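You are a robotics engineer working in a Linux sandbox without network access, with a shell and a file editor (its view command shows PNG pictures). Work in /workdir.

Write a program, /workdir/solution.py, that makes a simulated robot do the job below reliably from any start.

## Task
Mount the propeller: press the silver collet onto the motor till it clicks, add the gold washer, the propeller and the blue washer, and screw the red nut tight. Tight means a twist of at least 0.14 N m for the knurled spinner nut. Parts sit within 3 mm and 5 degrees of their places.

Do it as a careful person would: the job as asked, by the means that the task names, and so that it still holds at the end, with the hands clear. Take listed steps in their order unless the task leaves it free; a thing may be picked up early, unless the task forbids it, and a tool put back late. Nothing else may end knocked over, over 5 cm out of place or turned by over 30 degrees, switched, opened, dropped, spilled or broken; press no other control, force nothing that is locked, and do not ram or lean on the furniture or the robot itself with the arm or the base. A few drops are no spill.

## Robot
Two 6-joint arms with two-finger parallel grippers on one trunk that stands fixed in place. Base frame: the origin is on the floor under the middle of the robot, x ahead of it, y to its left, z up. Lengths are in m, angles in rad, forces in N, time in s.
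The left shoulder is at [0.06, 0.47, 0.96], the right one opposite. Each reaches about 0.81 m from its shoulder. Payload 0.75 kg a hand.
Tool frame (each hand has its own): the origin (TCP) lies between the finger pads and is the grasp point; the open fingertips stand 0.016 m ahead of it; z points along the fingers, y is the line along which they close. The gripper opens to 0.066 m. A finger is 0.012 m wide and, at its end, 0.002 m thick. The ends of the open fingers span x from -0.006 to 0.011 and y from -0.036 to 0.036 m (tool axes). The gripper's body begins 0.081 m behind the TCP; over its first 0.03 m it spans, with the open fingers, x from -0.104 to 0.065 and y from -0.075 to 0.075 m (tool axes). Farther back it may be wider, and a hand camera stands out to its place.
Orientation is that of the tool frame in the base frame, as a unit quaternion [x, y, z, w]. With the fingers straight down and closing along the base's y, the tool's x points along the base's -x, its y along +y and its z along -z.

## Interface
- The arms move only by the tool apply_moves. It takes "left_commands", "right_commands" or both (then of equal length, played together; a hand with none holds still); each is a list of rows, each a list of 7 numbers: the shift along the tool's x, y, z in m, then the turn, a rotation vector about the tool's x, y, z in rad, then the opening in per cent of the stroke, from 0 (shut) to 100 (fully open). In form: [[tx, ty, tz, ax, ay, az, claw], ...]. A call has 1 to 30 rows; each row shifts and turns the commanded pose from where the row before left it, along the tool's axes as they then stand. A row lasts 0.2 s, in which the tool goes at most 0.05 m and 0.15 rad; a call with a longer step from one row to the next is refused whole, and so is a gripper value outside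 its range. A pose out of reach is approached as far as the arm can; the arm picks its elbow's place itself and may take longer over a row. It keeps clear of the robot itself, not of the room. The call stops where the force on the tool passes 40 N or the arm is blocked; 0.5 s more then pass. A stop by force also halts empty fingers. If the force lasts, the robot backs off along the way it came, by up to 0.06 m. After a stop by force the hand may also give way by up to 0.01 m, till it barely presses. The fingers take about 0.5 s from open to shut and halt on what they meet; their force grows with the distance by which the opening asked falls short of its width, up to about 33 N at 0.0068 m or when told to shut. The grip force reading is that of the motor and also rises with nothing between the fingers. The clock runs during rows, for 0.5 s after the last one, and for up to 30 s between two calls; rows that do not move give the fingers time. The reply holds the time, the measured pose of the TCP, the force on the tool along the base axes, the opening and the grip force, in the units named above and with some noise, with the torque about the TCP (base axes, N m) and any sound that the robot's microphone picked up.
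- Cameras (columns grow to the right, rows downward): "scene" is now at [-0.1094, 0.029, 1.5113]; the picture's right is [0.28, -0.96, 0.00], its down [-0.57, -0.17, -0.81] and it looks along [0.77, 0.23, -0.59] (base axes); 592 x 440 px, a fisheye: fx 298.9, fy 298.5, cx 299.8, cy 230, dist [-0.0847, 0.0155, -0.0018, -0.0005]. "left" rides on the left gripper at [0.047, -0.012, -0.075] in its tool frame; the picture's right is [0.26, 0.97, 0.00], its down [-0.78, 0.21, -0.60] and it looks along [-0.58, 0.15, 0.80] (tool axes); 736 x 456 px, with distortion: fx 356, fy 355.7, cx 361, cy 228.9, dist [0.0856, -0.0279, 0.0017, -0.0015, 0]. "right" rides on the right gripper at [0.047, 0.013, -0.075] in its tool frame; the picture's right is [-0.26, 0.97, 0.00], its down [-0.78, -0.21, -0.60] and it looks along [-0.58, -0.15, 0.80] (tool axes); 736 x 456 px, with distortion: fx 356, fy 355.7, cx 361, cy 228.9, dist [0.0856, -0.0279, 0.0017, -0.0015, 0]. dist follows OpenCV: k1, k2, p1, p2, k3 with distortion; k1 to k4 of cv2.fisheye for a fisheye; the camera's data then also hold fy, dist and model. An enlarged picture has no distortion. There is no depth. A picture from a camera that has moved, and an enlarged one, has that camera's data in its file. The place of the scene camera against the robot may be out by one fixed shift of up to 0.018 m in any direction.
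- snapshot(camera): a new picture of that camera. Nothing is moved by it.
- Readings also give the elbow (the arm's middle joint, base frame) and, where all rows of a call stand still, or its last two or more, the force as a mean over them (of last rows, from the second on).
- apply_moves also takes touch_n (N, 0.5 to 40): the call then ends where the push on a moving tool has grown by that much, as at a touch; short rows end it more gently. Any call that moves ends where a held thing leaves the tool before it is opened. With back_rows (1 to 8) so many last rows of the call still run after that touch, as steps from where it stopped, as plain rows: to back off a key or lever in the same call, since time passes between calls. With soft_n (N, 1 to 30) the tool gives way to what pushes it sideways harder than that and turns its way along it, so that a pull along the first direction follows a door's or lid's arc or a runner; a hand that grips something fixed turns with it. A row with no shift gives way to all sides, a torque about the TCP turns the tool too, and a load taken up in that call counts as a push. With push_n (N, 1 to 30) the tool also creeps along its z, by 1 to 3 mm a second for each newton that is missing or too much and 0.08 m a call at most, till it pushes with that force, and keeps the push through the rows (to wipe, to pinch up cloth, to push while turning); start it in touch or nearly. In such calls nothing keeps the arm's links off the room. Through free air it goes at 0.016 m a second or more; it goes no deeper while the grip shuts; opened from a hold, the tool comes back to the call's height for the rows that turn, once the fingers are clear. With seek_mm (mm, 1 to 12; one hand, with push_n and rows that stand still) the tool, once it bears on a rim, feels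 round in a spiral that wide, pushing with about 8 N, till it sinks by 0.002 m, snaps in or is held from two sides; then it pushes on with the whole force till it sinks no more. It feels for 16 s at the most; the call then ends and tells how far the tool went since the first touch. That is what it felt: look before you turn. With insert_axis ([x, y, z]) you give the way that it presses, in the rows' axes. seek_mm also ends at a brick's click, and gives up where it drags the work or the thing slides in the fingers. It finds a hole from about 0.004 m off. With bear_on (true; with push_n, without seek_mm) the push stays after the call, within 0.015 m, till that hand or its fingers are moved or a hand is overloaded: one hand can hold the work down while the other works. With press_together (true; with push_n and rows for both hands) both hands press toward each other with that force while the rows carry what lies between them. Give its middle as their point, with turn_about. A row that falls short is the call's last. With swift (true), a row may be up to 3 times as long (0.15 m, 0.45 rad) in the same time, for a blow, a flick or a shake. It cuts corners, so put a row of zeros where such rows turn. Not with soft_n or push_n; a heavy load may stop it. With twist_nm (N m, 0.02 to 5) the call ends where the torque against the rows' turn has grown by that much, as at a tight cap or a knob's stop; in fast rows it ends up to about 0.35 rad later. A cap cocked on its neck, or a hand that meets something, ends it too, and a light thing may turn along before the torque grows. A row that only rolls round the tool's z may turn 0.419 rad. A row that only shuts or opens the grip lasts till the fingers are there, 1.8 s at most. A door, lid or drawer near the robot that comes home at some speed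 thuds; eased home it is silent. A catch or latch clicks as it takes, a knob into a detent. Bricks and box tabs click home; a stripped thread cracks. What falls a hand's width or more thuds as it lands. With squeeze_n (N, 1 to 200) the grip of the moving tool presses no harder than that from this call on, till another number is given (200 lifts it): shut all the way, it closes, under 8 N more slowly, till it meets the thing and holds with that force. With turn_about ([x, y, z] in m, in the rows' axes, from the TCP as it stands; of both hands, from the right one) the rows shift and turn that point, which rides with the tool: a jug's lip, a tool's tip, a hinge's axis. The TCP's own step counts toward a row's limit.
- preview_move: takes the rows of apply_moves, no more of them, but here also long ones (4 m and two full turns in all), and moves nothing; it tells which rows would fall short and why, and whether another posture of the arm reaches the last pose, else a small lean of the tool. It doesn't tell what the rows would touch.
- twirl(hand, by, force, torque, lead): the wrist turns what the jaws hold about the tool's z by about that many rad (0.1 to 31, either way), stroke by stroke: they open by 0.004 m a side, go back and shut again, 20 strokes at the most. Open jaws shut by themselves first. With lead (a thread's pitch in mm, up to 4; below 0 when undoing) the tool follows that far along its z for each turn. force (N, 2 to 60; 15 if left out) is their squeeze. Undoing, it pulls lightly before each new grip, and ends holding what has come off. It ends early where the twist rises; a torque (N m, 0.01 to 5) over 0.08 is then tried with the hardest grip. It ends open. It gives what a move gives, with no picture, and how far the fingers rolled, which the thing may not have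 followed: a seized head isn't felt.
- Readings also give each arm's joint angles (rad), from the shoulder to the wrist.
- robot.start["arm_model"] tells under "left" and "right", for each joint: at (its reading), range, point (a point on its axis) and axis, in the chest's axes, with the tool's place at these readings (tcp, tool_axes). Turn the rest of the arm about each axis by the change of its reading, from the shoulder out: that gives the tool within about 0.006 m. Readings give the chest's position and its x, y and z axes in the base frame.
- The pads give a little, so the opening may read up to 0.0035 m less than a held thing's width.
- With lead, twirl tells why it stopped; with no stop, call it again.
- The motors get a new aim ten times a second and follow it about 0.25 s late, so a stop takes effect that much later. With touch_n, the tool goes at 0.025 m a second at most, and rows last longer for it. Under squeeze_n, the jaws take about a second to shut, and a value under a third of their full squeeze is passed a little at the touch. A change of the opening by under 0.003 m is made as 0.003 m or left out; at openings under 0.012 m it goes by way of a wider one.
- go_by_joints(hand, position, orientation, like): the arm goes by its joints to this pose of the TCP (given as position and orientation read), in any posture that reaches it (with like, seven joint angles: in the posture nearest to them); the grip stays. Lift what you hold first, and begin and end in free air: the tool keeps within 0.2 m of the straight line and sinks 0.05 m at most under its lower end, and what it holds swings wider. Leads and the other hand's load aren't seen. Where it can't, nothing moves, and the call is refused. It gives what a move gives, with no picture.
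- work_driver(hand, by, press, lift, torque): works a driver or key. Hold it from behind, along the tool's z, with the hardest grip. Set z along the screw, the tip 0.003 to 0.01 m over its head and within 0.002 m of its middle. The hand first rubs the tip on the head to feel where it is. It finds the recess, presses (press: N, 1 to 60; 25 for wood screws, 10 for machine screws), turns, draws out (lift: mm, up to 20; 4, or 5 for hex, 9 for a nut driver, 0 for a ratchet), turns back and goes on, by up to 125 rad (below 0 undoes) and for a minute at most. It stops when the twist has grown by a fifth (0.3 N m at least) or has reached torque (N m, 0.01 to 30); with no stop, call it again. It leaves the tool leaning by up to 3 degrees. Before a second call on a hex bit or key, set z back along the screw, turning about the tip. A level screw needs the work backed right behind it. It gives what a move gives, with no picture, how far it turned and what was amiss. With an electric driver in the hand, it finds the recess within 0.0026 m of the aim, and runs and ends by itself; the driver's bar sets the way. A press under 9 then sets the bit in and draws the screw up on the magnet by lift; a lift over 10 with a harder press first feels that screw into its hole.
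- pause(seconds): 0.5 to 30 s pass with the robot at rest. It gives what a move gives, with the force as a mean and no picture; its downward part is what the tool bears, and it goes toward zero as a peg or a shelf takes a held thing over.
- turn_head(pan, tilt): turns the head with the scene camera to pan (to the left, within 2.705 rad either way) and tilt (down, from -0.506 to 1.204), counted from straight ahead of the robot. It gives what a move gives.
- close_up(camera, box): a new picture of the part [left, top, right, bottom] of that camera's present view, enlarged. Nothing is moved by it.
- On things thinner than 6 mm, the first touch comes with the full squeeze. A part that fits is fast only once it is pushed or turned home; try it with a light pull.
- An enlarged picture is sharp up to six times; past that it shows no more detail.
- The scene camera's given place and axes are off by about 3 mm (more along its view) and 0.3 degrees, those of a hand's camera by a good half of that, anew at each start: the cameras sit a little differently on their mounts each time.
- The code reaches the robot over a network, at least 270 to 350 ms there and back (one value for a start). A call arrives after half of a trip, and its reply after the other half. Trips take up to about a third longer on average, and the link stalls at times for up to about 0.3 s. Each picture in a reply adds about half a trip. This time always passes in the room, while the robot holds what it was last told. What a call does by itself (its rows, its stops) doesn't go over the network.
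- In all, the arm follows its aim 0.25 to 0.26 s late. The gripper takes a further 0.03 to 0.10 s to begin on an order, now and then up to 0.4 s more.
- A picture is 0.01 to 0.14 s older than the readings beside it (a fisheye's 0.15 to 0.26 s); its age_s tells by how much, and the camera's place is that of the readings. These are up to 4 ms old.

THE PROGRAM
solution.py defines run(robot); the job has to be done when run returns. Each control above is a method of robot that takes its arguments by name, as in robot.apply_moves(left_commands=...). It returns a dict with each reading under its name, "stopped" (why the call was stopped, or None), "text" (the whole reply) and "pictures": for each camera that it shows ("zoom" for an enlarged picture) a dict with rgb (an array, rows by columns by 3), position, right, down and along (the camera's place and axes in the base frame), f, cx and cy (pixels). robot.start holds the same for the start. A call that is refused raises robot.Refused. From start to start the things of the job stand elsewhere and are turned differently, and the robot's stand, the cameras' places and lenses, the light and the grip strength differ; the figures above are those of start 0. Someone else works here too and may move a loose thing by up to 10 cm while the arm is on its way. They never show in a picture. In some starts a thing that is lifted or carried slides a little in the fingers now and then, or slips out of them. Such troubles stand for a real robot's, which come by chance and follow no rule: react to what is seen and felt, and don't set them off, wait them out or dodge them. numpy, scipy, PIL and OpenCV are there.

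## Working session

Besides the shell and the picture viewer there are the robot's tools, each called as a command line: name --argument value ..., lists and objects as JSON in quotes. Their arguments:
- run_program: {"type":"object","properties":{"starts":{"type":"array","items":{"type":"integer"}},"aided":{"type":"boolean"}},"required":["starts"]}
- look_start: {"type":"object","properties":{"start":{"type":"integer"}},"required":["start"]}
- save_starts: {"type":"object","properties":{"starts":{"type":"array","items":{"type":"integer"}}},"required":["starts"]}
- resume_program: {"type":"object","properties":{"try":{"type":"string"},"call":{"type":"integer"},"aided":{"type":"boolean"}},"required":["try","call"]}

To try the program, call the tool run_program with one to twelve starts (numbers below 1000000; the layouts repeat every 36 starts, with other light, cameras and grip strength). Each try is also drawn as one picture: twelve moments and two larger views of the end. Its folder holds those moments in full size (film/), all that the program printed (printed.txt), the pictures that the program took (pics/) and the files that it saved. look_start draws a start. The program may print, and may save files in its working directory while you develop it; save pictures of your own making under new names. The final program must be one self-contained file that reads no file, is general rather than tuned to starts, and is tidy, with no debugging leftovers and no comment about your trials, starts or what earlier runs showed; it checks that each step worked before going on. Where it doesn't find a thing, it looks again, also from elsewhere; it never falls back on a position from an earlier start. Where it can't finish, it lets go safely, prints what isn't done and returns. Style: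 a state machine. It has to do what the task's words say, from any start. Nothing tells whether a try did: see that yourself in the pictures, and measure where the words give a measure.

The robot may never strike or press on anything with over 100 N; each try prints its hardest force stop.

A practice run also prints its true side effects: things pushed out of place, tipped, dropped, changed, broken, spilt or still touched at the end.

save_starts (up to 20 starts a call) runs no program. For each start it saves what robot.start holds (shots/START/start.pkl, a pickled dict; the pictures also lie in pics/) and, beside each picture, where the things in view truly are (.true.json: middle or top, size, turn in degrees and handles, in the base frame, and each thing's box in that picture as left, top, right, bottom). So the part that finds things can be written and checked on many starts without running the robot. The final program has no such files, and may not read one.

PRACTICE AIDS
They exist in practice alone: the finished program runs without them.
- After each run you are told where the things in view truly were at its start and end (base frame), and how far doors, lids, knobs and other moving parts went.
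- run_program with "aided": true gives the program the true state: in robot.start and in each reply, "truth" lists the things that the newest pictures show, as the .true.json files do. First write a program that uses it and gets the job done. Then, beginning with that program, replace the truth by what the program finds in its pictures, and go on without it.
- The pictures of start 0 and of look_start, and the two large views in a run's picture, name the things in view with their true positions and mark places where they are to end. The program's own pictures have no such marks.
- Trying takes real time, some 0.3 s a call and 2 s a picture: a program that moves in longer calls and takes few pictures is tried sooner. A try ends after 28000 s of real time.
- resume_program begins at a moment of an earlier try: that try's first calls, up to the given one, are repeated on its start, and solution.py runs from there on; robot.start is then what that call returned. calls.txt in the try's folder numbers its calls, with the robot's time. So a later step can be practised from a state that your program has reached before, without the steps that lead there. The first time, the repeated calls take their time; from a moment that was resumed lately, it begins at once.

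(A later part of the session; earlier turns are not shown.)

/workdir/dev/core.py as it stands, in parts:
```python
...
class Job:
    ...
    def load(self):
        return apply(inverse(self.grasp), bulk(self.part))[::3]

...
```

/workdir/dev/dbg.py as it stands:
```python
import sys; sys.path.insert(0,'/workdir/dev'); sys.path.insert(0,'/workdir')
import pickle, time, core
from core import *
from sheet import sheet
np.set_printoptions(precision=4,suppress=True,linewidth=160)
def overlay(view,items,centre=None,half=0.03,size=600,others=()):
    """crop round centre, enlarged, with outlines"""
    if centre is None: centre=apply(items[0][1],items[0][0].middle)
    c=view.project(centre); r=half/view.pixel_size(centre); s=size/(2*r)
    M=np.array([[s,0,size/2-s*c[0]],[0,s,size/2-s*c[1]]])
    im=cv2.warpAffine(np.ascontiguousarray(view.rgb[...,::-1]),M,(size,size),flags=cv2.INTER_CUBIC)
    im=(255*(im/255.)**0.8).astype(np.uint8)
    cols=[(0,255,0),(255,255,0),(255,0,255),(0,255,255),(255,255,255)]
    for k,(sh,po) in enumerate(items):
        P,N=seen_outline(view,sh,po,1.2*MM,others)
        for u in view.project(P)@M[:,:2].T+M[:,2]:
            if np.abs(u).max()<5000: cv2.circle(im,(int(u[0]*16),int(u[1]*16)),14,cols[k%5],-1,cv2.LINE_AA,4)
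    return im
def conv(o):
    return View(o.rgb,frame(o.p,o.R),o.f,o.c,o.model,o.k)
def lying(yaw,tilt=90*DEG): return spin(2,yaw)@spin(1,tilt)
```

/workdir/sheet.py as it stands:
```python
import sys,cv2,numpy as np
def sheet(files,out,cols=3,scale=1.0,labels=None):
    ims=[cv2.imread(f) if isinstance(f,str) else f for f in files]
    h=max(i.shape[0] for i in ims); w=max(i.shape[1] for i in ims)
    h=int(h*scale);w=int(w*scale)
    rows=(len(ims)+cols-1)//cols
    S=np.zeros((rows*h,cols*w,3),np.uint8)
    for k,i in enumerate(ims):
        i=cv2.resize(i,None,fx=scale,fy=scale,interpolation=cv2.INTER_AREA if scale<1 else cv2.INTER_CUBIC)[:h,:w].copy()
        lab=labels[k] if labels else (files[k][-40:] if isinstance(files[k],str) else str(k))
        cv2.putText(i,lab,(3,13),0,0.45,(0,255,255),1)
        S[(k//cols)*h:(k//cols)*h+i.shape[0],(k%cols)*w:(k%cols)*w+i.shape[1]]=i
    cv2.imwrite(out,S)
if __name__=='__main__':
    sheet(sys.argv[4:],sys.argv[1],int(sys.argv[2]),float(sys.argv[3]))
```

```bash
cd /workdir; cut -c1-210 runs/012_start0/out.txt | head -230
```

```text
== CALIBRATE  call 3 clock 3 cpu 1
   [5] travel left via 0 q [0.52, -0.24, 1.6, -0.0, 1.78, 0.52] left [ 0.2  0.8  0.4  0.  -0.2 -0.1] w 65.9
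   [8] travel right via 0 q [-0.52, -0.24, 1.6, 0.0, 1.78, -0.52] left [ 0.1  0.9  0.3 -0.2 -0.3  0.1] w 65.9
   [17] travel left via 0 q [-0.56, 0.06, 1.49, -0.0, 1.59, -0.5] left [-0.  -0.  -0.1  0.1 -0.   0.1] w 65.9
   [19] travel left via 0 q [-0.92, 0.45, 1.07, 0.0, 1.32, 0.6] left [-0.1  0.1 -0.4 -0.1 -0.1 -0.2] w 65.9
   [21] travel left via 0 q [-0.92, 0.79, 0.57, 0.0, 1.24, -0.9] left [-0.1  0.1 -0.7  0.3  0.  -0.3] w 65.9
   [23] travel left via 0 q [-0.55, 0.28, 1.38, 0.0, 0.98, -2.0] left [ 0.  -0.1  0.4  0.  -0.2 -0.1] w 65.9
   [25] travel left via 0 q [0.52, -0.24, 1.6, -0.0, 1.78, 0.52] left [-0.1  0.6  0.4  0.   0.1  0.1] w 65.9
   [26] travel right via 0 q [0.56, 0.06, 1.49, 0.0, 1.59, 0.5] left [ 0.2  0.  -0.3  0.1  0.   0.3] w 65.9
   [28] travel right via 0 q [0.92, 0.45, 1.07, -0.0, 1.32, -0.6] left [ 0.  -0.3  0.1  0.1 -0.6 -0.1] w 65.9
   [30] travel right via 0 q [0.92, 0.79, 0.57, -0.0, 1.24, 0.9] left [-0.  -0.2 -0.3 -0.1 -0.3  0.2] w 65.9
   [32] travel right via 0 q [0.55, 0.28, 1.38, -0.0, 0.98, 2.0] left [-0.3  0.   0.1  0.5  0.1 -0.3] w 65.9
   [34] travel right via 0 q [-0.52, -0.24, 1.6, 0.0, 1.78, -0.52] left [ 0.1  0.8  0.2 -0.2  0.3 -0.1] w 65.9
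   fit[calibrate] motor: 498.9 62.9 59.0 tilt 0.0@0 sup 0.21 col 0.59 moved [-1.1 -1.1 -0.   0.   0.   0. ]  
   fit[calibrate] motor: 471.2 61.4 59.0 tilt 0.0@0 sup 0.08 col 0.43 moved [-2.8 -0.6 -0.   0.   0.   0. ]  
   motor [498.9  62.9 860. ]
== INSPECT  call 34 clock 95 cpu 36
   [36] travel left via 0 q [-0.74, 0.43, 1.47, 0.56, 1.14, 1.48] left [-0.2  0.1 -0.3  0.3  0.1 -0.2] w 65.9
   learn surprise [ 0.1  0.8  0.5 -0.   0.  -0.1] rest [ 0.   0.2  0.3 -0.   0.  -0. ]
   tri silver collet: 445.7 237.5 5.5 tilt 95.3@93 sup 0.28 col 0.88 from 445.2 237.2 6.0 tilt 95.7@93 T[455 230 6 t96] 
   [39] travel left via 0 q [-0.76, 0.68, 1.09, 0.54, 1.26, 1.54] left [-0.1 -0.3  0.2  0.3 -0.3 -0.2] w 65.9
   learn surprise [-0.  -0.5  0.2  0.  -0.1 -0. ] rest [ 0.  -0.1  0.3 -0.  -0.  -0. ]
   tri gold washer: 494.4 183.2 6.8 tilt 0.5@151 sup 0.50 col 1.00 from 494.9 183.5 6.5 tilt 1.8@-175 T[502 175 7 t0] 
   [42] travel left via 0 q [-0.84, 0.29, 1.67, 0.57, 0.96, 1.67] left [-0.1  0.2 -0.3 -0.2  0.3  0.3] w 65.9
   learn surprise [ 0.3  0.5 -0.6  0.1  0.1  0. ] rest [ 0.1  0.3 -0.2  0.   0.1 -0. ]
   tri propeller: 395.3 216.5 5.9 tilt 0.9@58 sup 0.42 col 0.80 from 395.2 216.7 6.0 tilt 0.6@36 T[403 210 6 t0] 
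   [45] travel left via 2 q [-1.08, 0.89, 0.74, 0.31, 0.8, 2.62] left [-0.1 -0.1 -0.5  0.2  0.2 -0. ] w 65.9
   learn surprise [-0.7 -0.3 -0.6  0.  -0.  -0.1] rest [-0.2  0.1 -0.6  0.   0.  -0.1]
   tri blue washer: 412.2 -94.8 21.3 tilt 1.4@21 sup 0.58 col 1.00 from 412.1 -94.6 21.5 tilt 1.4@-35 T[416 -102 21 t0] 
   [49] travel left via 1 q [0.52, -0.24, 1.6, -0.0, 1.78, 0.52] left [-0.7  0.6  0.2  0.2  0.3 -0.8] w 65.9
   [51] travel right via 0 q [0.81, 0.6, 1.2, -0.58, 1.36, -1.48] left [-0.2 -0.2 -0.1 -0.3 -0.2 -0.4] w 65.9
   learn surprise [-0.9  1.1  0.  -0.2 -0.1 -0.1] rest [-0.4  0.2 -0.  -0.1 -0.  -0. ]
   tri red nut: 455.5 -175.9 15.0 tilt 90.3@-90 sup 0.45 col 0.95 from 455.7 -175.8 15.0 tilt 89.7@-91 T[458 -183 15 t90] 
== CHOOSE  call 53 clock 171 cpu 44
   plan silver collet cost 4.2 left h 12.0 lean 55 
== PICK silver collet call 53 clock 171 cpu 44
   [55] travel right via 0 q [-0.52, -0.24, 1.6, 0.0, 1.78, -0.52] left [-0.6  1.2 -0.1  0.3  0.1 -0.6] w 65.9
   [57] travel left via 0 q [-0.29, 0.48, 1.67, -0.87, 0.86, -1.42] left [-0.2  0.1  0.4 -0.5 -0.5  0.4] w 25.1
   learn surprise [-0.4  0.2  1.2  0.  -0.1  0.3] rest [-0.1  0.   0.5  0.  -0.1  0.1]
   fit[pick] silver collet: 445.7 237.7 4.9 tilt 96.2@92 sup 0.26 col 0.79 moved [-0.6  0.2 -0.1 -0.9 -0.2 -1.5] T[455 230 6 t96] 
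   [60] glide x1 left [-0.3 -0.1  0.8 -0.1  0.3 -0.2] F [ 0.  -0.2  0.5] w 25.1
   [60] settle x0 left [-0.3 -0.1  0.8 -0.1  0.3 -0.2] F [ 0.  -0.2  0.5] w 25.1
   [61] glide x1 left [-0.8  0.8 -0.   0.2  0.2 -0.2] F [0.9 0.2 3. ] w 25.1
   [62] settle x1 left [-0.7  0.4 -0.9  0.3  0.  -0.4] F [-0.2 -0.8  4.6] w 24.8
   [63] grip 0 -> 10.5 F [-1.   0.2  5.8] 32.9
   [64] glide x1 left [ 2.4 -1.6  3.4 -0.6 -0.2  0.2] F [ 0.9 -0.4 -4. ] w 10.5
== ALIGN silver collet call 64 clock 205 cpu 45
   [66] travel left via 2 q [-0.48, 0.98, 0.57, -0.95, 1.42, 1.46] left [-0.2 -0.3  0.6 -0.1 -0.1  0.2] w 10.5
   [67] glide x1 left [-0.  -1.7  9.1 -0.7 -0.7  0.1] F [ 8.8 -4.6 -0.7] w 10.5
   learn surprise [-0.5 -0.  -0.4  0.2  0.1 -0.1] rest [-0.4  0.2 -0.2  0.2 -0.  -0. ]
   fit[measure_grasp] silver collet: 498.4 65.9 142.1 tilt 0.7@-101 sup 0.26 col 0.80 moved [ 1.  -0.2 -2.4 -0.1 -0.9 -0. ] T[504 58 143 t0] 
== SEAT silver collet call 70 clock 221 cpu 47
   [71] glide x1 left [ 1.9  0.8  1.6 -0.2 -0.3  0. ] F [-8.1  3.8 -0.7] w 10.5
   [76] settle x5 left [-0.4 -0.2  0.2 -0.2 -0.   0.1] F [ 7.1 -4.1 -1.1] w 10.5
   learn surprise [ 0.1 -0.   0.3  0.  -0.  -0. ] rest [-0.2  0.2  0.   0.2 -0.1 -0. ]
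   fit[measure_grasp] silver collet: 498.2 64.1 146.1 tilt 0.4@-100 sup 0.26 col 0.79 moved [-0.1 -0.1  0.2  0.4  0.   0. ] T[504 56 146 t0] 
   [87] settle x8 left [-1.3 -1.4  2.5 -0.3 -0.1 -0.2] F [-1.8  0.9 -1.3] w 10.5
   [88] glide x1 left [-0.   0.5 -5.3  0.4  0.4  0.1] F [ 9.  -4.   5.1] w 10.5
   [89] glide x1 left [ 2.2  1.   4.4 -0.2 -0.3  0.2] F [-9.4  5.1 -2.1] w 10.5
== SEAT silver collet call 89 clock 252 cpu 49
   [90] glide x1 left [-2.2 -0.9  0.3  0.2  0.5  0.3] F [ 2.1 -1.   1.1] w 10.5
   [98] settle x8 left [-0.2 -1.3  3.1 -0.4 -0.3  0. ] F [ 5.1 -2.7 -0.4] w 10.5
   learn surprise [ 0.3  0.1 -0.  -0.   0.  -0. ] rest [-0.   0.3  0.1  0.1 -0.  -0. ]
   fit[measure_grasp] silver collet: 498.2 65.7 142.7 tilt 0.7@-35 sup 0.26 col 0.80 moved [-0.1  0.3 -0.   0.2  0.3 -0. ] T[504 58 143 t1] 
   [109] settle x8 left [-0.5 -0.2  2.8  0.  -0.3  0.3] F [12.6 -6.8  1.6] w 10.5
   [110] glide x1 left [-0.1 -0.4 -5.4  0.5  0.8 -0. ] F [10.3 -5.8  3.2] w 10.5
   [111] glide x1 left [-0.2 -1.   5.  -0.7 -0.3 -0. ] F [-7.6  3.5 -2.4] w 10.5
== SEAT silver collet call 111 clock 284 cpu 50
   [112] glide x1 left [-0.2  0.3  2.4 -0.2  0.   0.2] F [ 8.5 -4.   0.7] w 10.5
   [112] settle x0 left [-0.2  0.3  1.4 -0.2  0.  -0. ] F [ 8.5 -4.   0.7] w 10.5
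   learn surprise [-0.5 -0.1 -0.3  0.  -0.   0.1] rest [-0.3  0.2 -0.2  0.1 -0.1  0. ]
   fit[measure_grasp] silver collet: 497.8 63.7 144.0 tilt 0.1@-46 sup 0.26 col 0.79 moved [-0.1 -0.3 -0.3  0.   0.1  0. ] T[503 56 144 t1] 
   [117] settle x2 left [-0.3 -0.3 -0.4 -0.1  0.1  0.2] F [ 6.3 -4.2  0.6] w 10.5
   [118] glide x1 left [-1.2  0.9  0.9  0.6  0.   0.1] F [ 3.3 -2.4  4.7] w 10.5
   [119] glide x1 left [-0.7  1.  -0.8  0.4  0.3 -0. ] F [ 8.7 -6.6  1.9] w 10.5
   [120] glide x1 left [-0.9  1.1 -4.5  0.6  0.5  0.2] F [-3.4  1.8  5.8] w 10.5
   [121] glide x1 left [-1.6  1.2 -7.9  1.3 -0.  -0. ] F [ 5.5 -0.2 13.5] w 10.5
   [122] glide x1 left [ -1.5   1.1 -12.    1.5   0.1  -0. ] F [ 5.6 -0.9 10.4] w 10.5
   [123] glide x1 left [ -1.6   1.1 -15.5   1.9   0.1  -0.2] F [-3.   2.6 12.1] w 10.5
   [124] glide x1 left [ -1.8   1.6 -18.7   2.1   0.3  -0.1] F [ 0.7  1.9 16.4] w 10.5 heard: snap
   [125] glide x1 left [ 0.8 -0.3 -0.2  0.1 -0.1  0.1] F [ 2.8 -0.5  3.2] w 10.5
   [126] grip 25 -> 25.4 F [ 1.3 -0.9 -0.3] 0.2
   [127] glide x1 left [-0.3 -1.1  3.  -0.2 -0.1 -0.1] F [-9.4  4.9 -2.1] w 25.4
== CHECK silver collet call 127 clock 318 cpu 52
   [129] travel left via 0 q [0.52, -0.24, 1.6, -0.0, 1.78, 0.52] left [-0.1  0.5  0.1  0.1  0.2 -0.1] w 65.6
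   fit[check] silver collet: 498.9 62.9 126.6 tilt 0.1@94 sup 0.25 col 0.81 moved [ 0.  -0.1  0.6 -0.1 -0.  -0. ] T[505 55 126 t0] 
== SURVEY silver collet call 130 clock 326 cpu 52
   fit[is_there] gold washer: 494.6 183.4 6.7 tilt 1.2@-180 sup 0.26 col 0.92 moved [ 0.2  0.2 -0.1  0.2 -0.8  0. ] T[502 175 7 t0] 
   fit[is_there] propeller: 395.4 216.8 5.8 tilt 0.8@68 sup 0.27 col 0.69 moved [ 0.1  0.3 -0.1  0.1 -0.2  0. ] T[403 210 6 t0] 
   fit[is_there] blue washer: 412.4 -94.7 21.1 tilt 1.5@-11 sup 0.27 col 0.92 moved [ 0.2  0.1 -0.2  0.8  0.2 -0. ] T[416 -102 21 t0] 
   fit[is_there] red nut: 455.6 -175.8 15.1 tilt 89.6@-91 sup 0.20 col 0.93 moved [ 0.2  0.1 -0.2 -0.7  0.  -0.3] T[458 -183 15 t90] 
== INSPECT silver collet call 138 clock 326 cpu 57
== CHOOSE silver collet call 138 clock 326 cpu 57
   plan gold washer cost 1.0 left h 12.0 lean -35 
== PICK gold washer call 138 clock 326 cpu 57
   [139] travel left via 0 q [-0.37, 0.72, 1.21, -0.66, 1.1, -1.52] left [-0.2 -0.1 -0.4  0.  -0.  -0.5] w 40.5
   learn surprise [ 0.4 -0.1  1.2 -0.  -0.   0.1] rest [ 0.   0.1  0.9  0.1 -0.   0.1]
   fit[pick] gold washer: 494.1 183.4 6.0 tilt 0.2@66 sup 0.57 col 1.00 moved [-0.4  0.2 -0.7  0.1  0.5 -0. ] T[502 175 7 t0] 
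   [142] glide x1 left [-0.3  1.   2.3  0.   0.1  0.5] F [-1.3  0.2  0.1] w 40.5
   [142] settle x0 left [-0.3  1.   2.3  0.   0.1  0.5] F [-1.3  0.2  0.1] w 40.5
   [143] glide x1 left [ 0.1  0.7  1.8  0.1 -0.   0.5] F [ 1.4 -0.2  1.6] w 40.5
   [143] settle x0 left [ 0.1  0.7  0.8  0.1 -0.   0.5] F [ 1.4 -0.2  1.6] w 40.5
   [144] grip 0 -> 26.2 F [0.  0.7 3.3] 33.7
   [145] glide x1 left [ 0.2 -1.1  7.4 -0.4 -0.9 -0.5] F [ 0.2 -0.1 -4.1] w 26.2
== ALIGN gold washer call 145 clock 354 cpu 58
   [146] travel left via 2 q [-0.59, 0.83, 0.58, -0.51, 1.32, -2.17] left [-0.2 -0.1 -1.   0.2  0.4 -0.5] w 26.2
   [147] glide x1 left [-1.7 -0.6  7.2 -0.6 -0.3  0. ] F [ 8.  -5.2  1.7] w 26.2
   learn surprise [-0.3 -0.1 -1.1  0.1  0.1 -0.1] rest [-0.4  0.1 -0.1  0.2  0.1 -0. ]
   fit[measure_grasp] gold washer: 500.0 64.4 162.3 tilt 1.5@-75 sup 0.42 col 1.00 moved [-1.  -0.4  2.5  0.8 -0.  -0. ] T[506 56 162 t1] 
== SEAT gold washer call 150 clock 361 cpu 60
   [151] glide x1 left [-0.  -0.4 -0.3 -0.   0.1  0.1] F [ 9.6 -5.9  2.1] w 26.2
   [151] settle x0 left [ 0.  -0.4 -1.3 -0.   0.1  0. ] F [ 9.6 -5.9  2.1] w 26.2
   learn surprise [ 0.2 -0.2 -0.1 -0.  -0.   0. ] rest [-0.1 -0.1 -0.2  0.2  0.  -0. ]
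   fit[measure_grasp] gold washer: 500.1 64.5 161.9 tilt 0.1@-124 sup 0.43 col 1.00 moved [ 0.1  0.2 -0.   0.1  0.1  0. ] T[506 57 162 t1] 
   [158] settle x4 left [ 0.1 -0.2  1.2 -0.2 -0.5  0.2] F [ 5.4 -2.9 -1.8] w 26.2
   [159] glide x1 left [-1.1  0.9 -2.1  0.   0.2  0.1] F [ 8.4 -5.6  2.1] w 26.2
   [160] glide x1 left [ -2.2   0.7 -14.1   1.6   0.6  -0.3] F [-4.5  5.  15.1] w 26.2
   [161] grip 41 -> 41.3 F [ 1.  -0.5  1.7] 0.1
   [162] glide x1 left [ 0.   0.   3.3 -0.2 -0.2 -0.1] F [-6.3  4.1 -3.4] w 41.3
== CHECK gold washer call 162 clock 385 cpu 61
   [164] travel left via 0 q [0.52, -0.24, 1.6, -0.0, 1.78, 0.52] left [-0.3  0.4  0.4  0.1  0.1 -0.4] w 65.9
   fit[check] gold washer: 498.9 62.7 113.8 tilt 0.7@-159 sup 0.28 col 0.94 moved [ 0.1 -0.2  0.3  0.2 -0.6  0. ] T[505 55 114 t0] 
== SURVEY gold washer call 165 clock 394 cpu 61
   fit[is_there] propeller: 395.4 216.8 5.7 tilt 0.7@48 sup 0.27 col 0.69 moved [ 0.1  0.3 -0.2  0.2 -0.  -0. ] T[403 210 6 t0] 
   fit[is_there] blue washer: 412.4 -94.7 21.1 tilt 1.4@-8 sup 0.27 col 0.92 moved [ 0.2  0.1 -0.2  0.7  0.2 -0. ] T[416 -102 21 t0] 
   fit[is_there] red nut: 455.6 -175.7 15.0 tilt 89.7@-91 sup 0.20 col 0.96 moved [ 0.2  0.2 -0.2 -0.6  0.  -0.3] T[458 -183 15 t90] 
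== INSPECT gold washer call 173 clock 394 cpu 67
== CHOOSE gold washer call 173 clock 394 cpu 67
   plan propeller cost 1.0 left h 9.0 lean -40 
== PICK propeller call 173 clock 394 cpu 67
   [175] travel left via 0 q [-0.33, 0.42, 1.77, -0.88, 0.92, -1.3] left [-0.1  0.1  0.1 -0.1 -0.  -0.3] w 35.1
   learn surprise [ 0.3 -0.4  0.5  0.2 -0.1  0.1] rest [ 0.3 -0.2  0.3  0.3 -0.1  0.1]
   fit[pick] propeller: 395.0 216.4 5.1 tilt 1.5@70 sup 0.42 col 0.79 moved [-0.3 -0.1 -0.8 -0.6  0.   0. ] T[403 210 6 t0] 
   [178] glide x1 left [-0.7  2.2 -0.3 -0.1  0.5  0.4] F [1.7 0.  2.2] w 35.1
   [180] settle x2 left [-0.2  0.9  1.6  0.  -0.   0.1] F [ 0.2 -1.2  1.4] w 35.1
   [181] glide x1 left [-2.1 -0.6  1.6 -0.   0.2  0. ] F [0.7 0.7 2.4] w 34.8
   [187] settle x6 left [ 0.2 -0.1  0.   0.1 -0.1  0.4] F [-1.5  0.4  3. ] w 34.6
   [188] grip 0 -> 20.8 F [-3.  1.  0.] 33.0
   [189] glide x1 left [-0.3 -0.6  3.1 -0.2 -0.   0.3] F [ 0.7 -1.4 -4.1] w 20.8
== ALIGN propeller call 189 clock 436 cpu 68
   [190] travel left via 2 q [-0.63, 0.62, 0.97, -0.46, 0.92, -2.43] left [-0.4 -0.3  0.3  0.2 -0.3 -0.3] w 20.8
   [191] glide x1 left [-0.8  0.9 -3.1  0.   0.2  0.4] F [ 4.6 -3.6  2.3] w 20.8
   learn surprise [-0.8  0.9 -0.1 -0.3  0.1 -0.1] rest [-0.6  0.3  0.2 -0.   0.  -0. ]
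   fit[measure_grasp] propeller: 499.2 62.3 172.0 tilt 0.4@-135 sup 0.34 col 0.71 moved [-0.5 -1.5  0.9  0.6 -0.1  0. ] T[505 54 172 t1] 
== SEAT propeller call 194 clock 443 cpu 70
   [195] glide x1 left [-1.5  0.8  3.4  0.  -0.   0.2] F [ 1.1 -1.7  1.9] w 20.8
   [198] settle x3 left [-0.6  0.2  0.6 -0.3 -0.2  0.1] F [-0.1 -1.  -2.6] w 20.8
   learn surprise [-0.6  0.  -0.1 -0.1 -0.1  0. ] rest [-1.   0.1  0.1 -0.1 -0.1  0. ]
   fit[measure_grasp] propeller: 500.3 64.2 160.5 tilt 0.5@177 sup 0.32 col 0.74 moved [ 0.3  0.1  1.2 -0.2 -0.5 -0. ] T[507 56 160 t1] 
   [209] settle x8 left [-0.7 -0.8 -1.7 -0.1 -0.1  0.2] F [ 0.5  0.2 -1.1] w 20.8
   [210] glide x1 left [-3.3  2.  -6.6  0.9  0.5  0. ] F [0.7 0.5 6.8] w 20.8
   [211] glide x1 left [ 1.   0.8  5.7 -0.6 -0.4  0.4] F [-0.1 -0.2 -3. ] w 20.8
== SEAT propeller call 211 clock 472 cpu 71
   [212] glide x1 left [-0.5  1.5 -3.   0.3  0.2  0.5] F [ 5.2 -3.5  0.9] w 20.8
   [215] settle x3 left [ 0.5  0.   0.5 -0.2 -0.2  0.2] F [ 0.4 -0.2 -0.6] w 20.8
   learn surprise [ 0.2  0.2  0.  -0.  -0.   0. ] rest [-0.7  0.3  0.1 -0.1 -0.1  0. ]
   fit[measure_grasp] propeller: 499.5 64.3 158.8 tilt 0.4@-126 sup 0.32 col 0.71 moved [ 0.1 -0.1 -0.7  0.1 -0.3 -0. ] T[506 56 159 t2] 
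   [219] settle x1 left [-0.3  0.1 -1.3 -0.1  0.2 -0.1] F [ 1.5 -1.2 -0.4] w 20.8
   [220] glide x1 left [-1.4  1.8 -4.9  1.1  0.4  0.2] F [-0.2  1.4 10.9] w 20.8
   [221] glide x1 left [-0.  -2.3  5.1 -0.6 -0.3 -0.1] F [-1.   1.7 -2.5] w 20.8
== SEAT propeller call 221 clock 486 cpu 73
   [222] glide x1 left [-0.5 -0.2 -1.6 -0.1  0.3  0.2] F [ 3.4 -3.1  1.2] w 20.8
   [230] settle x8 left [-1.1 -0.7 -1.6 -0.2 -0.2 -0.2] F [-0.5  0.5 -3. ] w 20.8
   learn surprise [ 0.1  0.1 -0.2 -0.   0.  -0. ] rest [-0.6  0.3 -0.  -0.1 -0.1 -0. ]
   fit[measure_grasp] propeller: 500.9 65.2 161.9 tilt 0.5@-100 sup 0.32 col 0.74 moved [ 0.  -0.   0.4  0.2 -0.3 -0. ] T[507 57 162 t2] 
   [237] settle x4 left [-0.   0.3  1.5 -0.5 -0.7  0.3] F [ 3.9 -1.4  0.5] w 20.8
   [238] glide x1 left [-0.3  1.5 -4.8  0.5  0.   0.3] F [ 4.6 -3.   4.4] w 20.8
   [239] glide x1 left [ 0.7 -0.7  3.7 -0.1 -0.1  0.1] F [ 0.4 -0.3 -3.1] w 20.8
== SEAT propeller call 239 clock 513 cpu 74
   [240] glide x1 left [-1.4  1.   1.   0.1 -0.1  0.3] F [-0.1  0.4  1.2] w 20.8
   [243] settle x3 left [-0.8 -0.2 -0.7 -0.3 -0.2  0.2] F [-2.   2.5 -2.7] w 20.8
   learn surprise [ 0.3 -0.1 -0.2  0.   0.  -0. ] rest [-0.4  0.3 -0.2 -0.1 -0.  -0. ]
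   fit[measure_grasp] propeller: 500.7 64.4 160.9 tilt 0.6@-57 sup 0.32 col 0.69 moved [-0.1 -0.   0.1  0.2  0.1 -0. ] T[507 56 161 t2] 
   [254] settle x8 left [ 1.9 -1.5  1.3 -0.8 -1.2  0.5] F [ 0.   0.  -2.3] w 20.8
   [255] glide x1 left [-0.1  1.2 -1.9  0.2  0.3  0.6] F [ 5.  -4.2 -0.3] w 20.8
   [256] glide x1 left [-0.2  1.9 -2.   0.7  0.3  0.6] F [-5.1  5.4 10.7] w 20.8
   [257] grip 35 -> 34.8 F [0.9 0.  1.9] 0.0
   [258] glide x1 left [-1.8 -0.9  7.5 -0.9 -0.4  0. ] F [-0.3 -0.4 -3.2] w 34.8
== CHECK propeller call 258 clock 543 cpu 76
   [260] travel left via 0 q [0.52, -0.24, 1.6, -0.0, 1.78, 0.52] left [0.6 0.4 0.5 0.  0.3 0.5] w 65.9
   fit[check] propeller: 499.0 62.7 126.8 tilt 0.4@-162 sup 0.24 col 0.53 moved [ 0.1 -0.2  0.8  0.1 -0.4 -0. ] T[505 55 127 t0] 
== SURVEY propeller call 261 clock 552 cpu 76
   fit[is_there] blue washer: 412.4 -94.7 21.1 tilt 1.5@-12 sup 0.27 col 0.92 moved [ 0.2  0.1 -0.2  0.8  0.2 -0. ] T[416 -102 21 t0] 
   fit[is_there] red nut: 455.6 -175.7 15.1 tilt 89.4@-91 sup 0.20 col 0.92 moved [ 0.2  0.2 -0.3 -0.9  0.  -0.3] T[458 -183 15 t90] 
== INSPECT propeller call 269 clock 552 cpu 81
== CHOOSE propeller call 269 clock 552 cpu 81
   plan blue washer cost 0.0 left h 4.0 lean -35 
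== PICK blue washer call 269 clock 552 cpu 81
   [272] travel left via 1 q [-1.09, 0.98, 0.71, 0.25, 0.83, 2.61] left [-0.1 -0.2 -0.1  0.2  0.1  0.1] w 36.7
   learn surprise [ 1.  -0.  -0.3  0.1  0.1 -0.1] rest [ 0.3  0.3 -0.5  0.   0.1 -0.1]
   fit[pick] blue washer: 412.3 -94.9 20.3 tilt 1.8@55 sup 0.62 col 1.00 moved [ 0.1 -0.2 -1.  -1.  -0.3  0. ] T[416 -102 21 t0] 
   [275] glide x1 left [-0.   1.6  4.  -0.1 -0.2  0.1] F [ 1.2 -0.9  1.4] w 36.7
   [278] settle x3 left [-0.2 -1.   2.9 -0.3 -0.2  0.2] F [ 1.6 -4.  -1.4] w 36.7
   [279] glide x1 left [-1.1 -0.5  2.5 -0.2  0.1  0. ] F [0.5 0.8 1.5] w 36.7
   [286] settle x7 left [ 0.6 -0.4  0.7 -0.2 -0.2  0.2] F [ 1.5 -3.5 -2.3] w 36.7
   [287] grip 0 -> 23.0 F [ 2.2 -2.1  0.5] 33.0
   [288] glide x1 left [ 0.3  0.8  2.2  0.2 -0.2  0.2] F [ 2.6 -3.4 -2.2] w 23.0
== ALIGN blue washer call 288 clock 602 cpu 82
   [292] travel left via 2 q [-0.59, 0.82, 0.62, -0.51, 1.29, -2.16] left [ 0.1  0.3 -0.9 -0.1  0.6 -0.2] w 23.0
   [293] glide x1 left [-0.6  0.8  2.3 -0.2  0.   0. ] F [ 7.9 -4.1  2.1] w 23.0
   learn surprise [-0.4 -0.7  0.4  0.2 -0.   0.1] rest [-0.1 -0.1 -0.1  0.2  0.1  0. ]
   fit[measure_grasp] blue washer: 499.0 62.0 164.7 tilt 2.7@-143 sup 0.44 col 1.00 moved [-1.1 -1.   2.2  1.2 -2.1 -0. ] T[505 54 165 t4] 
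== SEAT blue washer call 296 clock 627 cpu 84
   [297] glide x1 left [ 0.9  1.   4.2  0.  -0.1  0.4] F [-0.6  0.4  0.5] w 23.0
   [298] settle x1 left [ 0.3 -0.1 -1.   0.1 -0.2 -0.3] F [-5.   2.9 -2.4] w 23.0
   learn surprise [ 0.4 -0.5  0.1  0.1  0.1 -0. ] rest [ 0.2 -0.5 -0.   0.2  0.1 -0. ]
   fit[measure_grasp] blue washer: 500.1 63.7 157.9 tilt 1.4@119 sup 0.41 col 1.00 moved [ 0.3 -0.1  0.5 -1.2 -0.8  0. ] T[506 56 158 t2] 
   [306] settle x5 left [ 0.2 -0.1 -0.8  0.4  0.4  0. ] F [-2.   0.4 -1. ] w 23.0
   [307] glide x1 left [-3.   1.3 -6.   0.7  0.4 -0.4] F [ 1.9  1.8 11.9] w 23.0
   [308] glide x1 left [-0.3 -1.  -4.5 -0.2  0.6  0. ] F [-5.   2.5 -2.8] w 23.0
== SEAT blue washer call 308 clock 647 cpu 85
   [309] glide x1 left [-2.6  1.3  4.7 -0.2 -0.   0. ] F [ 4.5 -1.2  4.6] w 23.0
   [316] settle x7 left [ 0.5 -0.4  0.7 -0.3 -0.2  0.3] F [ 2.4 -0.6 -0.8] w 23.0
   learn surprise [-0.2  0.2 -0.2 -0.   0.   0. ] rest [-0.  -0.2 -0.3  0.2  0.1 -0. ]
   fit[measure_grasp] blue washer: 499.3 64.9 155.6 tilt 1.6@-97 sup 0.42 col 1.00 moved [-0.   0.1 -0.2  1.2 -0.3 -0. ] T[505 57 156 t1] 
   [327] settle x8 left [-0.1  0.5 -2.5 -0.3 -0.2  0.5] F [-1.4  0.5 -2.9] w 23.0
   [328] glide x1 left [-0.6  1.6 -4.6  0.3  0.3  0.2] F [ 4.7 -3.8  0.6] w 23.0
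   [329] glide x1 left [-1.2  1.5  5.5 -0.4 -0.4  0.1] F [-7.4  5.8 -3.5] w 23.0
== SEAT blue washer call 329 clock 678 cpu 86
   [330] glide x1 left [-1.   1.1  6.  -0.1 -0.5  0.3] F [ 7.8 -6.2  4.2] w 23.0
   [338] settle x8 left [-0.2  1.2 -0.7 -0.4 -0.2  0.4] F [ 7.6 -4.2  0.8] w 23.0
   learn surprise [-0.2  0.3  0.1 -0.  -0.  -0. ] rest [-0.1  0.1 -0.1  0.2  0.1 -0. ]
   fit[measure_grasp] blue washer: 500.0 63.3 157.5 tilt 0.9@102 sup 0.42 col 1.00 moved [ 0.1  0.   0.2 -1.2 -0.3  0. ] T[506 56 158 t1] 
   [349] settle x8 left [-0.1  0.9  3.9 -0.3 -0.4  0.2] F [ 2.3 -1.6  2.1] w 23.0
   [350] glide x1 left [ 0.6  0.6  8.4 -0.7 -0.8  0.2] F [ 9.4 -5.5  1.4] w 23.0
   [351] glide x1 left [-0.1  1.1  1.7 -0.1 -0.  -0.3] F [ 9.5 -6.2  1.2] w 23.0
   [352] grip 37 -> 37.0 F [ 8.  -4.4  1.2] 0.0
   [353] glide x1 left [-1.4 -0.9  3.5 -0.5 -0.2  0.1] F [-7.9  5.4 -4.2] w 37.0
== CHECK blue washer call 353 clock 714 cpu 87
   [355] travel left via 0 q [0.52, -0.24, 1.6, -0.0, 1.78, 0.52] left [ 0.5  1.1 -0.3  0.1  0.4  0.8] w 65.9
```

View /workdir/runs/012_start0/film.png

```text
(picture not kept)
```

```bash
cd /workdir; python3 - <<'E'
import json
for s in range(36):
    th={}
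    for c in ['scene','left','right']:
        for t in json.load(open(f'shots/{s}/pics/000_{c}.true.json'))['things']: th[t['name']]=t
    if s==0: print(list(th)); 
    m=[t for n,t in th.items() if 'motor' in n or 'stand' in n]
    out=f'{s:2d} '
    for n in ['collet','drive washer','propeller','prop washer','knurled spinner nut']:
        t=th.get(n)
        out+=(f"{n[:4]} {t['centre'][0]*1e3:.0f},{t['centre'][1]*1e3:.0f},{t['centre'][2]*1e3-860:.0f} t{t.get('tilt')} | " if t else f'{n[:4]} - | ')
    print(out, [ (t['name'][:6],[round(x*1e3) for x in (t.get('centre') or t.get('top'))]) for t in m])
E
```

```text
['drive washer', 'propeller', 'prop washer', 'collet', 'knurled spinner nut', 'peg block']
 0 coll 455,230,6 t96 | driv 502,175,7 t0 | prop 403,210,6 t0 | prop 416,-102,21 t0 | knur 458,-183,15 t90 |  []
 1 coll 491,-128,6 t96 | driv 416,204,9 t11 | prop 433,305,7 t5 | prop 418,-30,21 t0 | knur 372,-36,15 t90 |  []
 2 coll 275,24,6 t96 | driv 445,160,7 t0 | prop 277,221,6 t0 | prop 316,-198,21 t0 | knur 261,-224,15 t90 |  []
 3 coll 392,375,6 t96 | driv 358,158,7 t0 | prop 319,333,6 t0 | prop 344,16,21 t0 | knur 415,97,25 t90 |  []
 4 coll 384,-70,6 t96 | driv 279,209,7 t0 | prop 327,288,6 t0 | prop - | knur 399,153,23 t90 |  []
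 5 coll 330,-208,6 t96 | driv 361,184,12 t28 | prop 343,163,6 t0 | prop 333,-103,21 t0 | knur 463,-102,15 t90 |  []
 6 coll 381,47,6 t96 | driv 476,217,12 t26 | prop 455,369,6 t0 | prop 507,-7,21 t0 | knur 483,-72,15 t90 |  []
 7 coll 426,218,9 t103 | driv 342,263,7 t0 | prop 424,309,6 t2 | prop 401,11,21 t0 | knur 396,175,14 t93 |  []
 8 coll 398,-137,6 t96 | driv 368,-260,7 t0 | prop 349,184,6 t0 | prop 293,-162,21 t0 | knur 245,-47,15 t90 |  []
 9 coll 449,73,10 t107 | driv 482,-177,7 t0 | prop 382,189,6 t0 | prop 338,-207,21 t0 | knur 278,-53,15 t90 |  []
10 coll 446,208,14 t96 | driv 506,-20,7 t0 | prop 393,361,6 t0 | prop 393,88,21 t0 | knur 312,176,15 t90 |  []
11 coll 395,-158,15 t94 | driv 537,-166,7 t0 | prop 428,91,6 t0 | prop 381,-231,21 t0 | knur 358,-53,14 t104 |  []
12 coll 349,37,6 t96 | driv 371,-81,7 t0 | prop 503,295,6 t0 | prop 512,-51,21 t0 | knur 481,-129,15 t90 |  []
13 coll 350,39,6 t96 | driv 503,284,7 t0 | prop 345,228,6 t0 | prop - | knur 462,205,21 t104 |  []
14 coll 344,-41,6 t96 | driv 336,-179,7 t0 | prop 465,42,6 t0 | prop 452,-370,21 t0 | knur 522,-210,15 t90 |  []
15 coll 262,374,6 t96 | driv 322,53,7 t0 | prop 353,390,6 t0 | prop 387,150,21 t0 | knur 477,252,15 t90 |  []
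16 coll 277,112,6 t96 | driv 386,-50,15 t0 | prop 386,119,6 t0 | prop 320,-283,21 t0 | knur 449,-235,15 t90 |  []
17 coll 318,-184,6 t96 | driv 411,-14,11 t18 | prop 389,279,6 t0 | prop 424,-153,21 t0 | knur 345,126,15 t90 |  []
18 coll 475,-300,6 t96 | driv 360,18,7 t0 | prop 481,96,6 t0 | prop 490,-199,21 t0 | knur 316,-152,15 t90 |  []
19 coll 296,-159,6 t96 | driv 478,156,7 t0 | prop 292,186,6 t0 | prop 335,-125,21 t0 | knur 392,-107,25 t90 |  []
20 coll 295,-143,6 t96 | driv 297,93,7 t0 | prop 386,286,6 t0 | prop 303,-38,21 t0 | knur 472,6,15 t90 |  []
21 coll 393,4,6 t96 | driv 438,-93,15 t0 | prop 373,-42,6 t0 | prop 473,-246,21 t0 | knur 467,100,15 t90 |  []
22 coll 515,-21,6 t96 | driv 510,225,7 t0 | prop 417,302,6 t0 | prop 368,-43,21 t0 | knur 321,222,15 t90 |  []
23 coll 400,-11,15 t101 | driv 512,243,7 t0 | prop 368,329,6 t0 | prop 365,19,21 t0 | knur 529,84,15 t90 |  []
24 coll 288,-74,6 t96 | driv 314,-18,7 t0 | prop 323,144,6 t0 | prop 386,-161,21 t0 | knur 410,-214,15 t90 |  []
25 coll 467,-139,6 t96 | driv 356,-184,7 t0 | prop 358,227,6 t0 | prop 346,-114,21 t0 | knur 396,-19,14 t104 |  []
26 coll 457,-131,6 t96 | driv 324,46,7 t0 | prop 380,212,6 t0 | prop 347,-187,21 t0 | knur 404,52,23 t90 |  []
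27 coll 453,63,11 t84 | driv 469,142,15 t0 | prop 488,305,6 t0 | prop 495,-82,21 t0 | knur 368,12,15 t90 |  []
28 coll 267,-203,6 t96 | driv 336,-291,7 t0 | prop 386,111,6 t0 | prop 400,-147,21 t0 | knur 381,-30,23 t90 |  []
29 coll 391,-98,13 t114 | driv 353,-268,7 t0 | prop 398,202,6 t0 | prop 308,-133,21 t0 | knur 486,-102,15 t90 |  []
30 coll 416,85,10 t106 | driv 429,198,15 t0 | prop 386,369,6 t0 | prop 320,-44,21 t0 | knur 472,9,15 t90 |  []
31 coll 475,-72,6 t96 | driv 282,-10,7 t0 | prop 336,183,6 t0 | prop 349,-101,21 t0 | knur 280,111,14 t104 |  []
32 coll 508,159,6 t96 | driv 487,95,7 t0 | prop 494,198,6 t0 | prop 409,-192,21 t0 | knur 378,123,15 t90 |  []
33 coll 334,186,6 t96 | driv 433,8,15 t0 | prop 426,253,6 t0 | prop 438,-123,21 t0 | knur 378,-195,15 t90 |  []
34 coll 324,-54,15 t94 | driv 286,-206,7 t0 | prop 391,148,6 t0 | prop 312,-116,21 t0 | knur 459,-115,15 t90 |  []
35 coll 304,299,6 t96 | driv 301,227,7 t0 | prop 375,375,6 t0 | prop - | knur 335,112,15 t90 |  []
```

```bash
cd /workdir/dev; python3 - <<'E'
from dbg import *
ims=[]
for s in range(12):
    B,views,truth=pickle.load(open(f'prep{s}.pkl','rb'))
    im=B.top.rgb[40:520,180:1080][::-1,::-1,::-1]
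    ims.append(np.ascontiguousarray(im))
sheet(ims,'/workdir/v/a.png',3,0.72)
E
```

```text
(no output)
```

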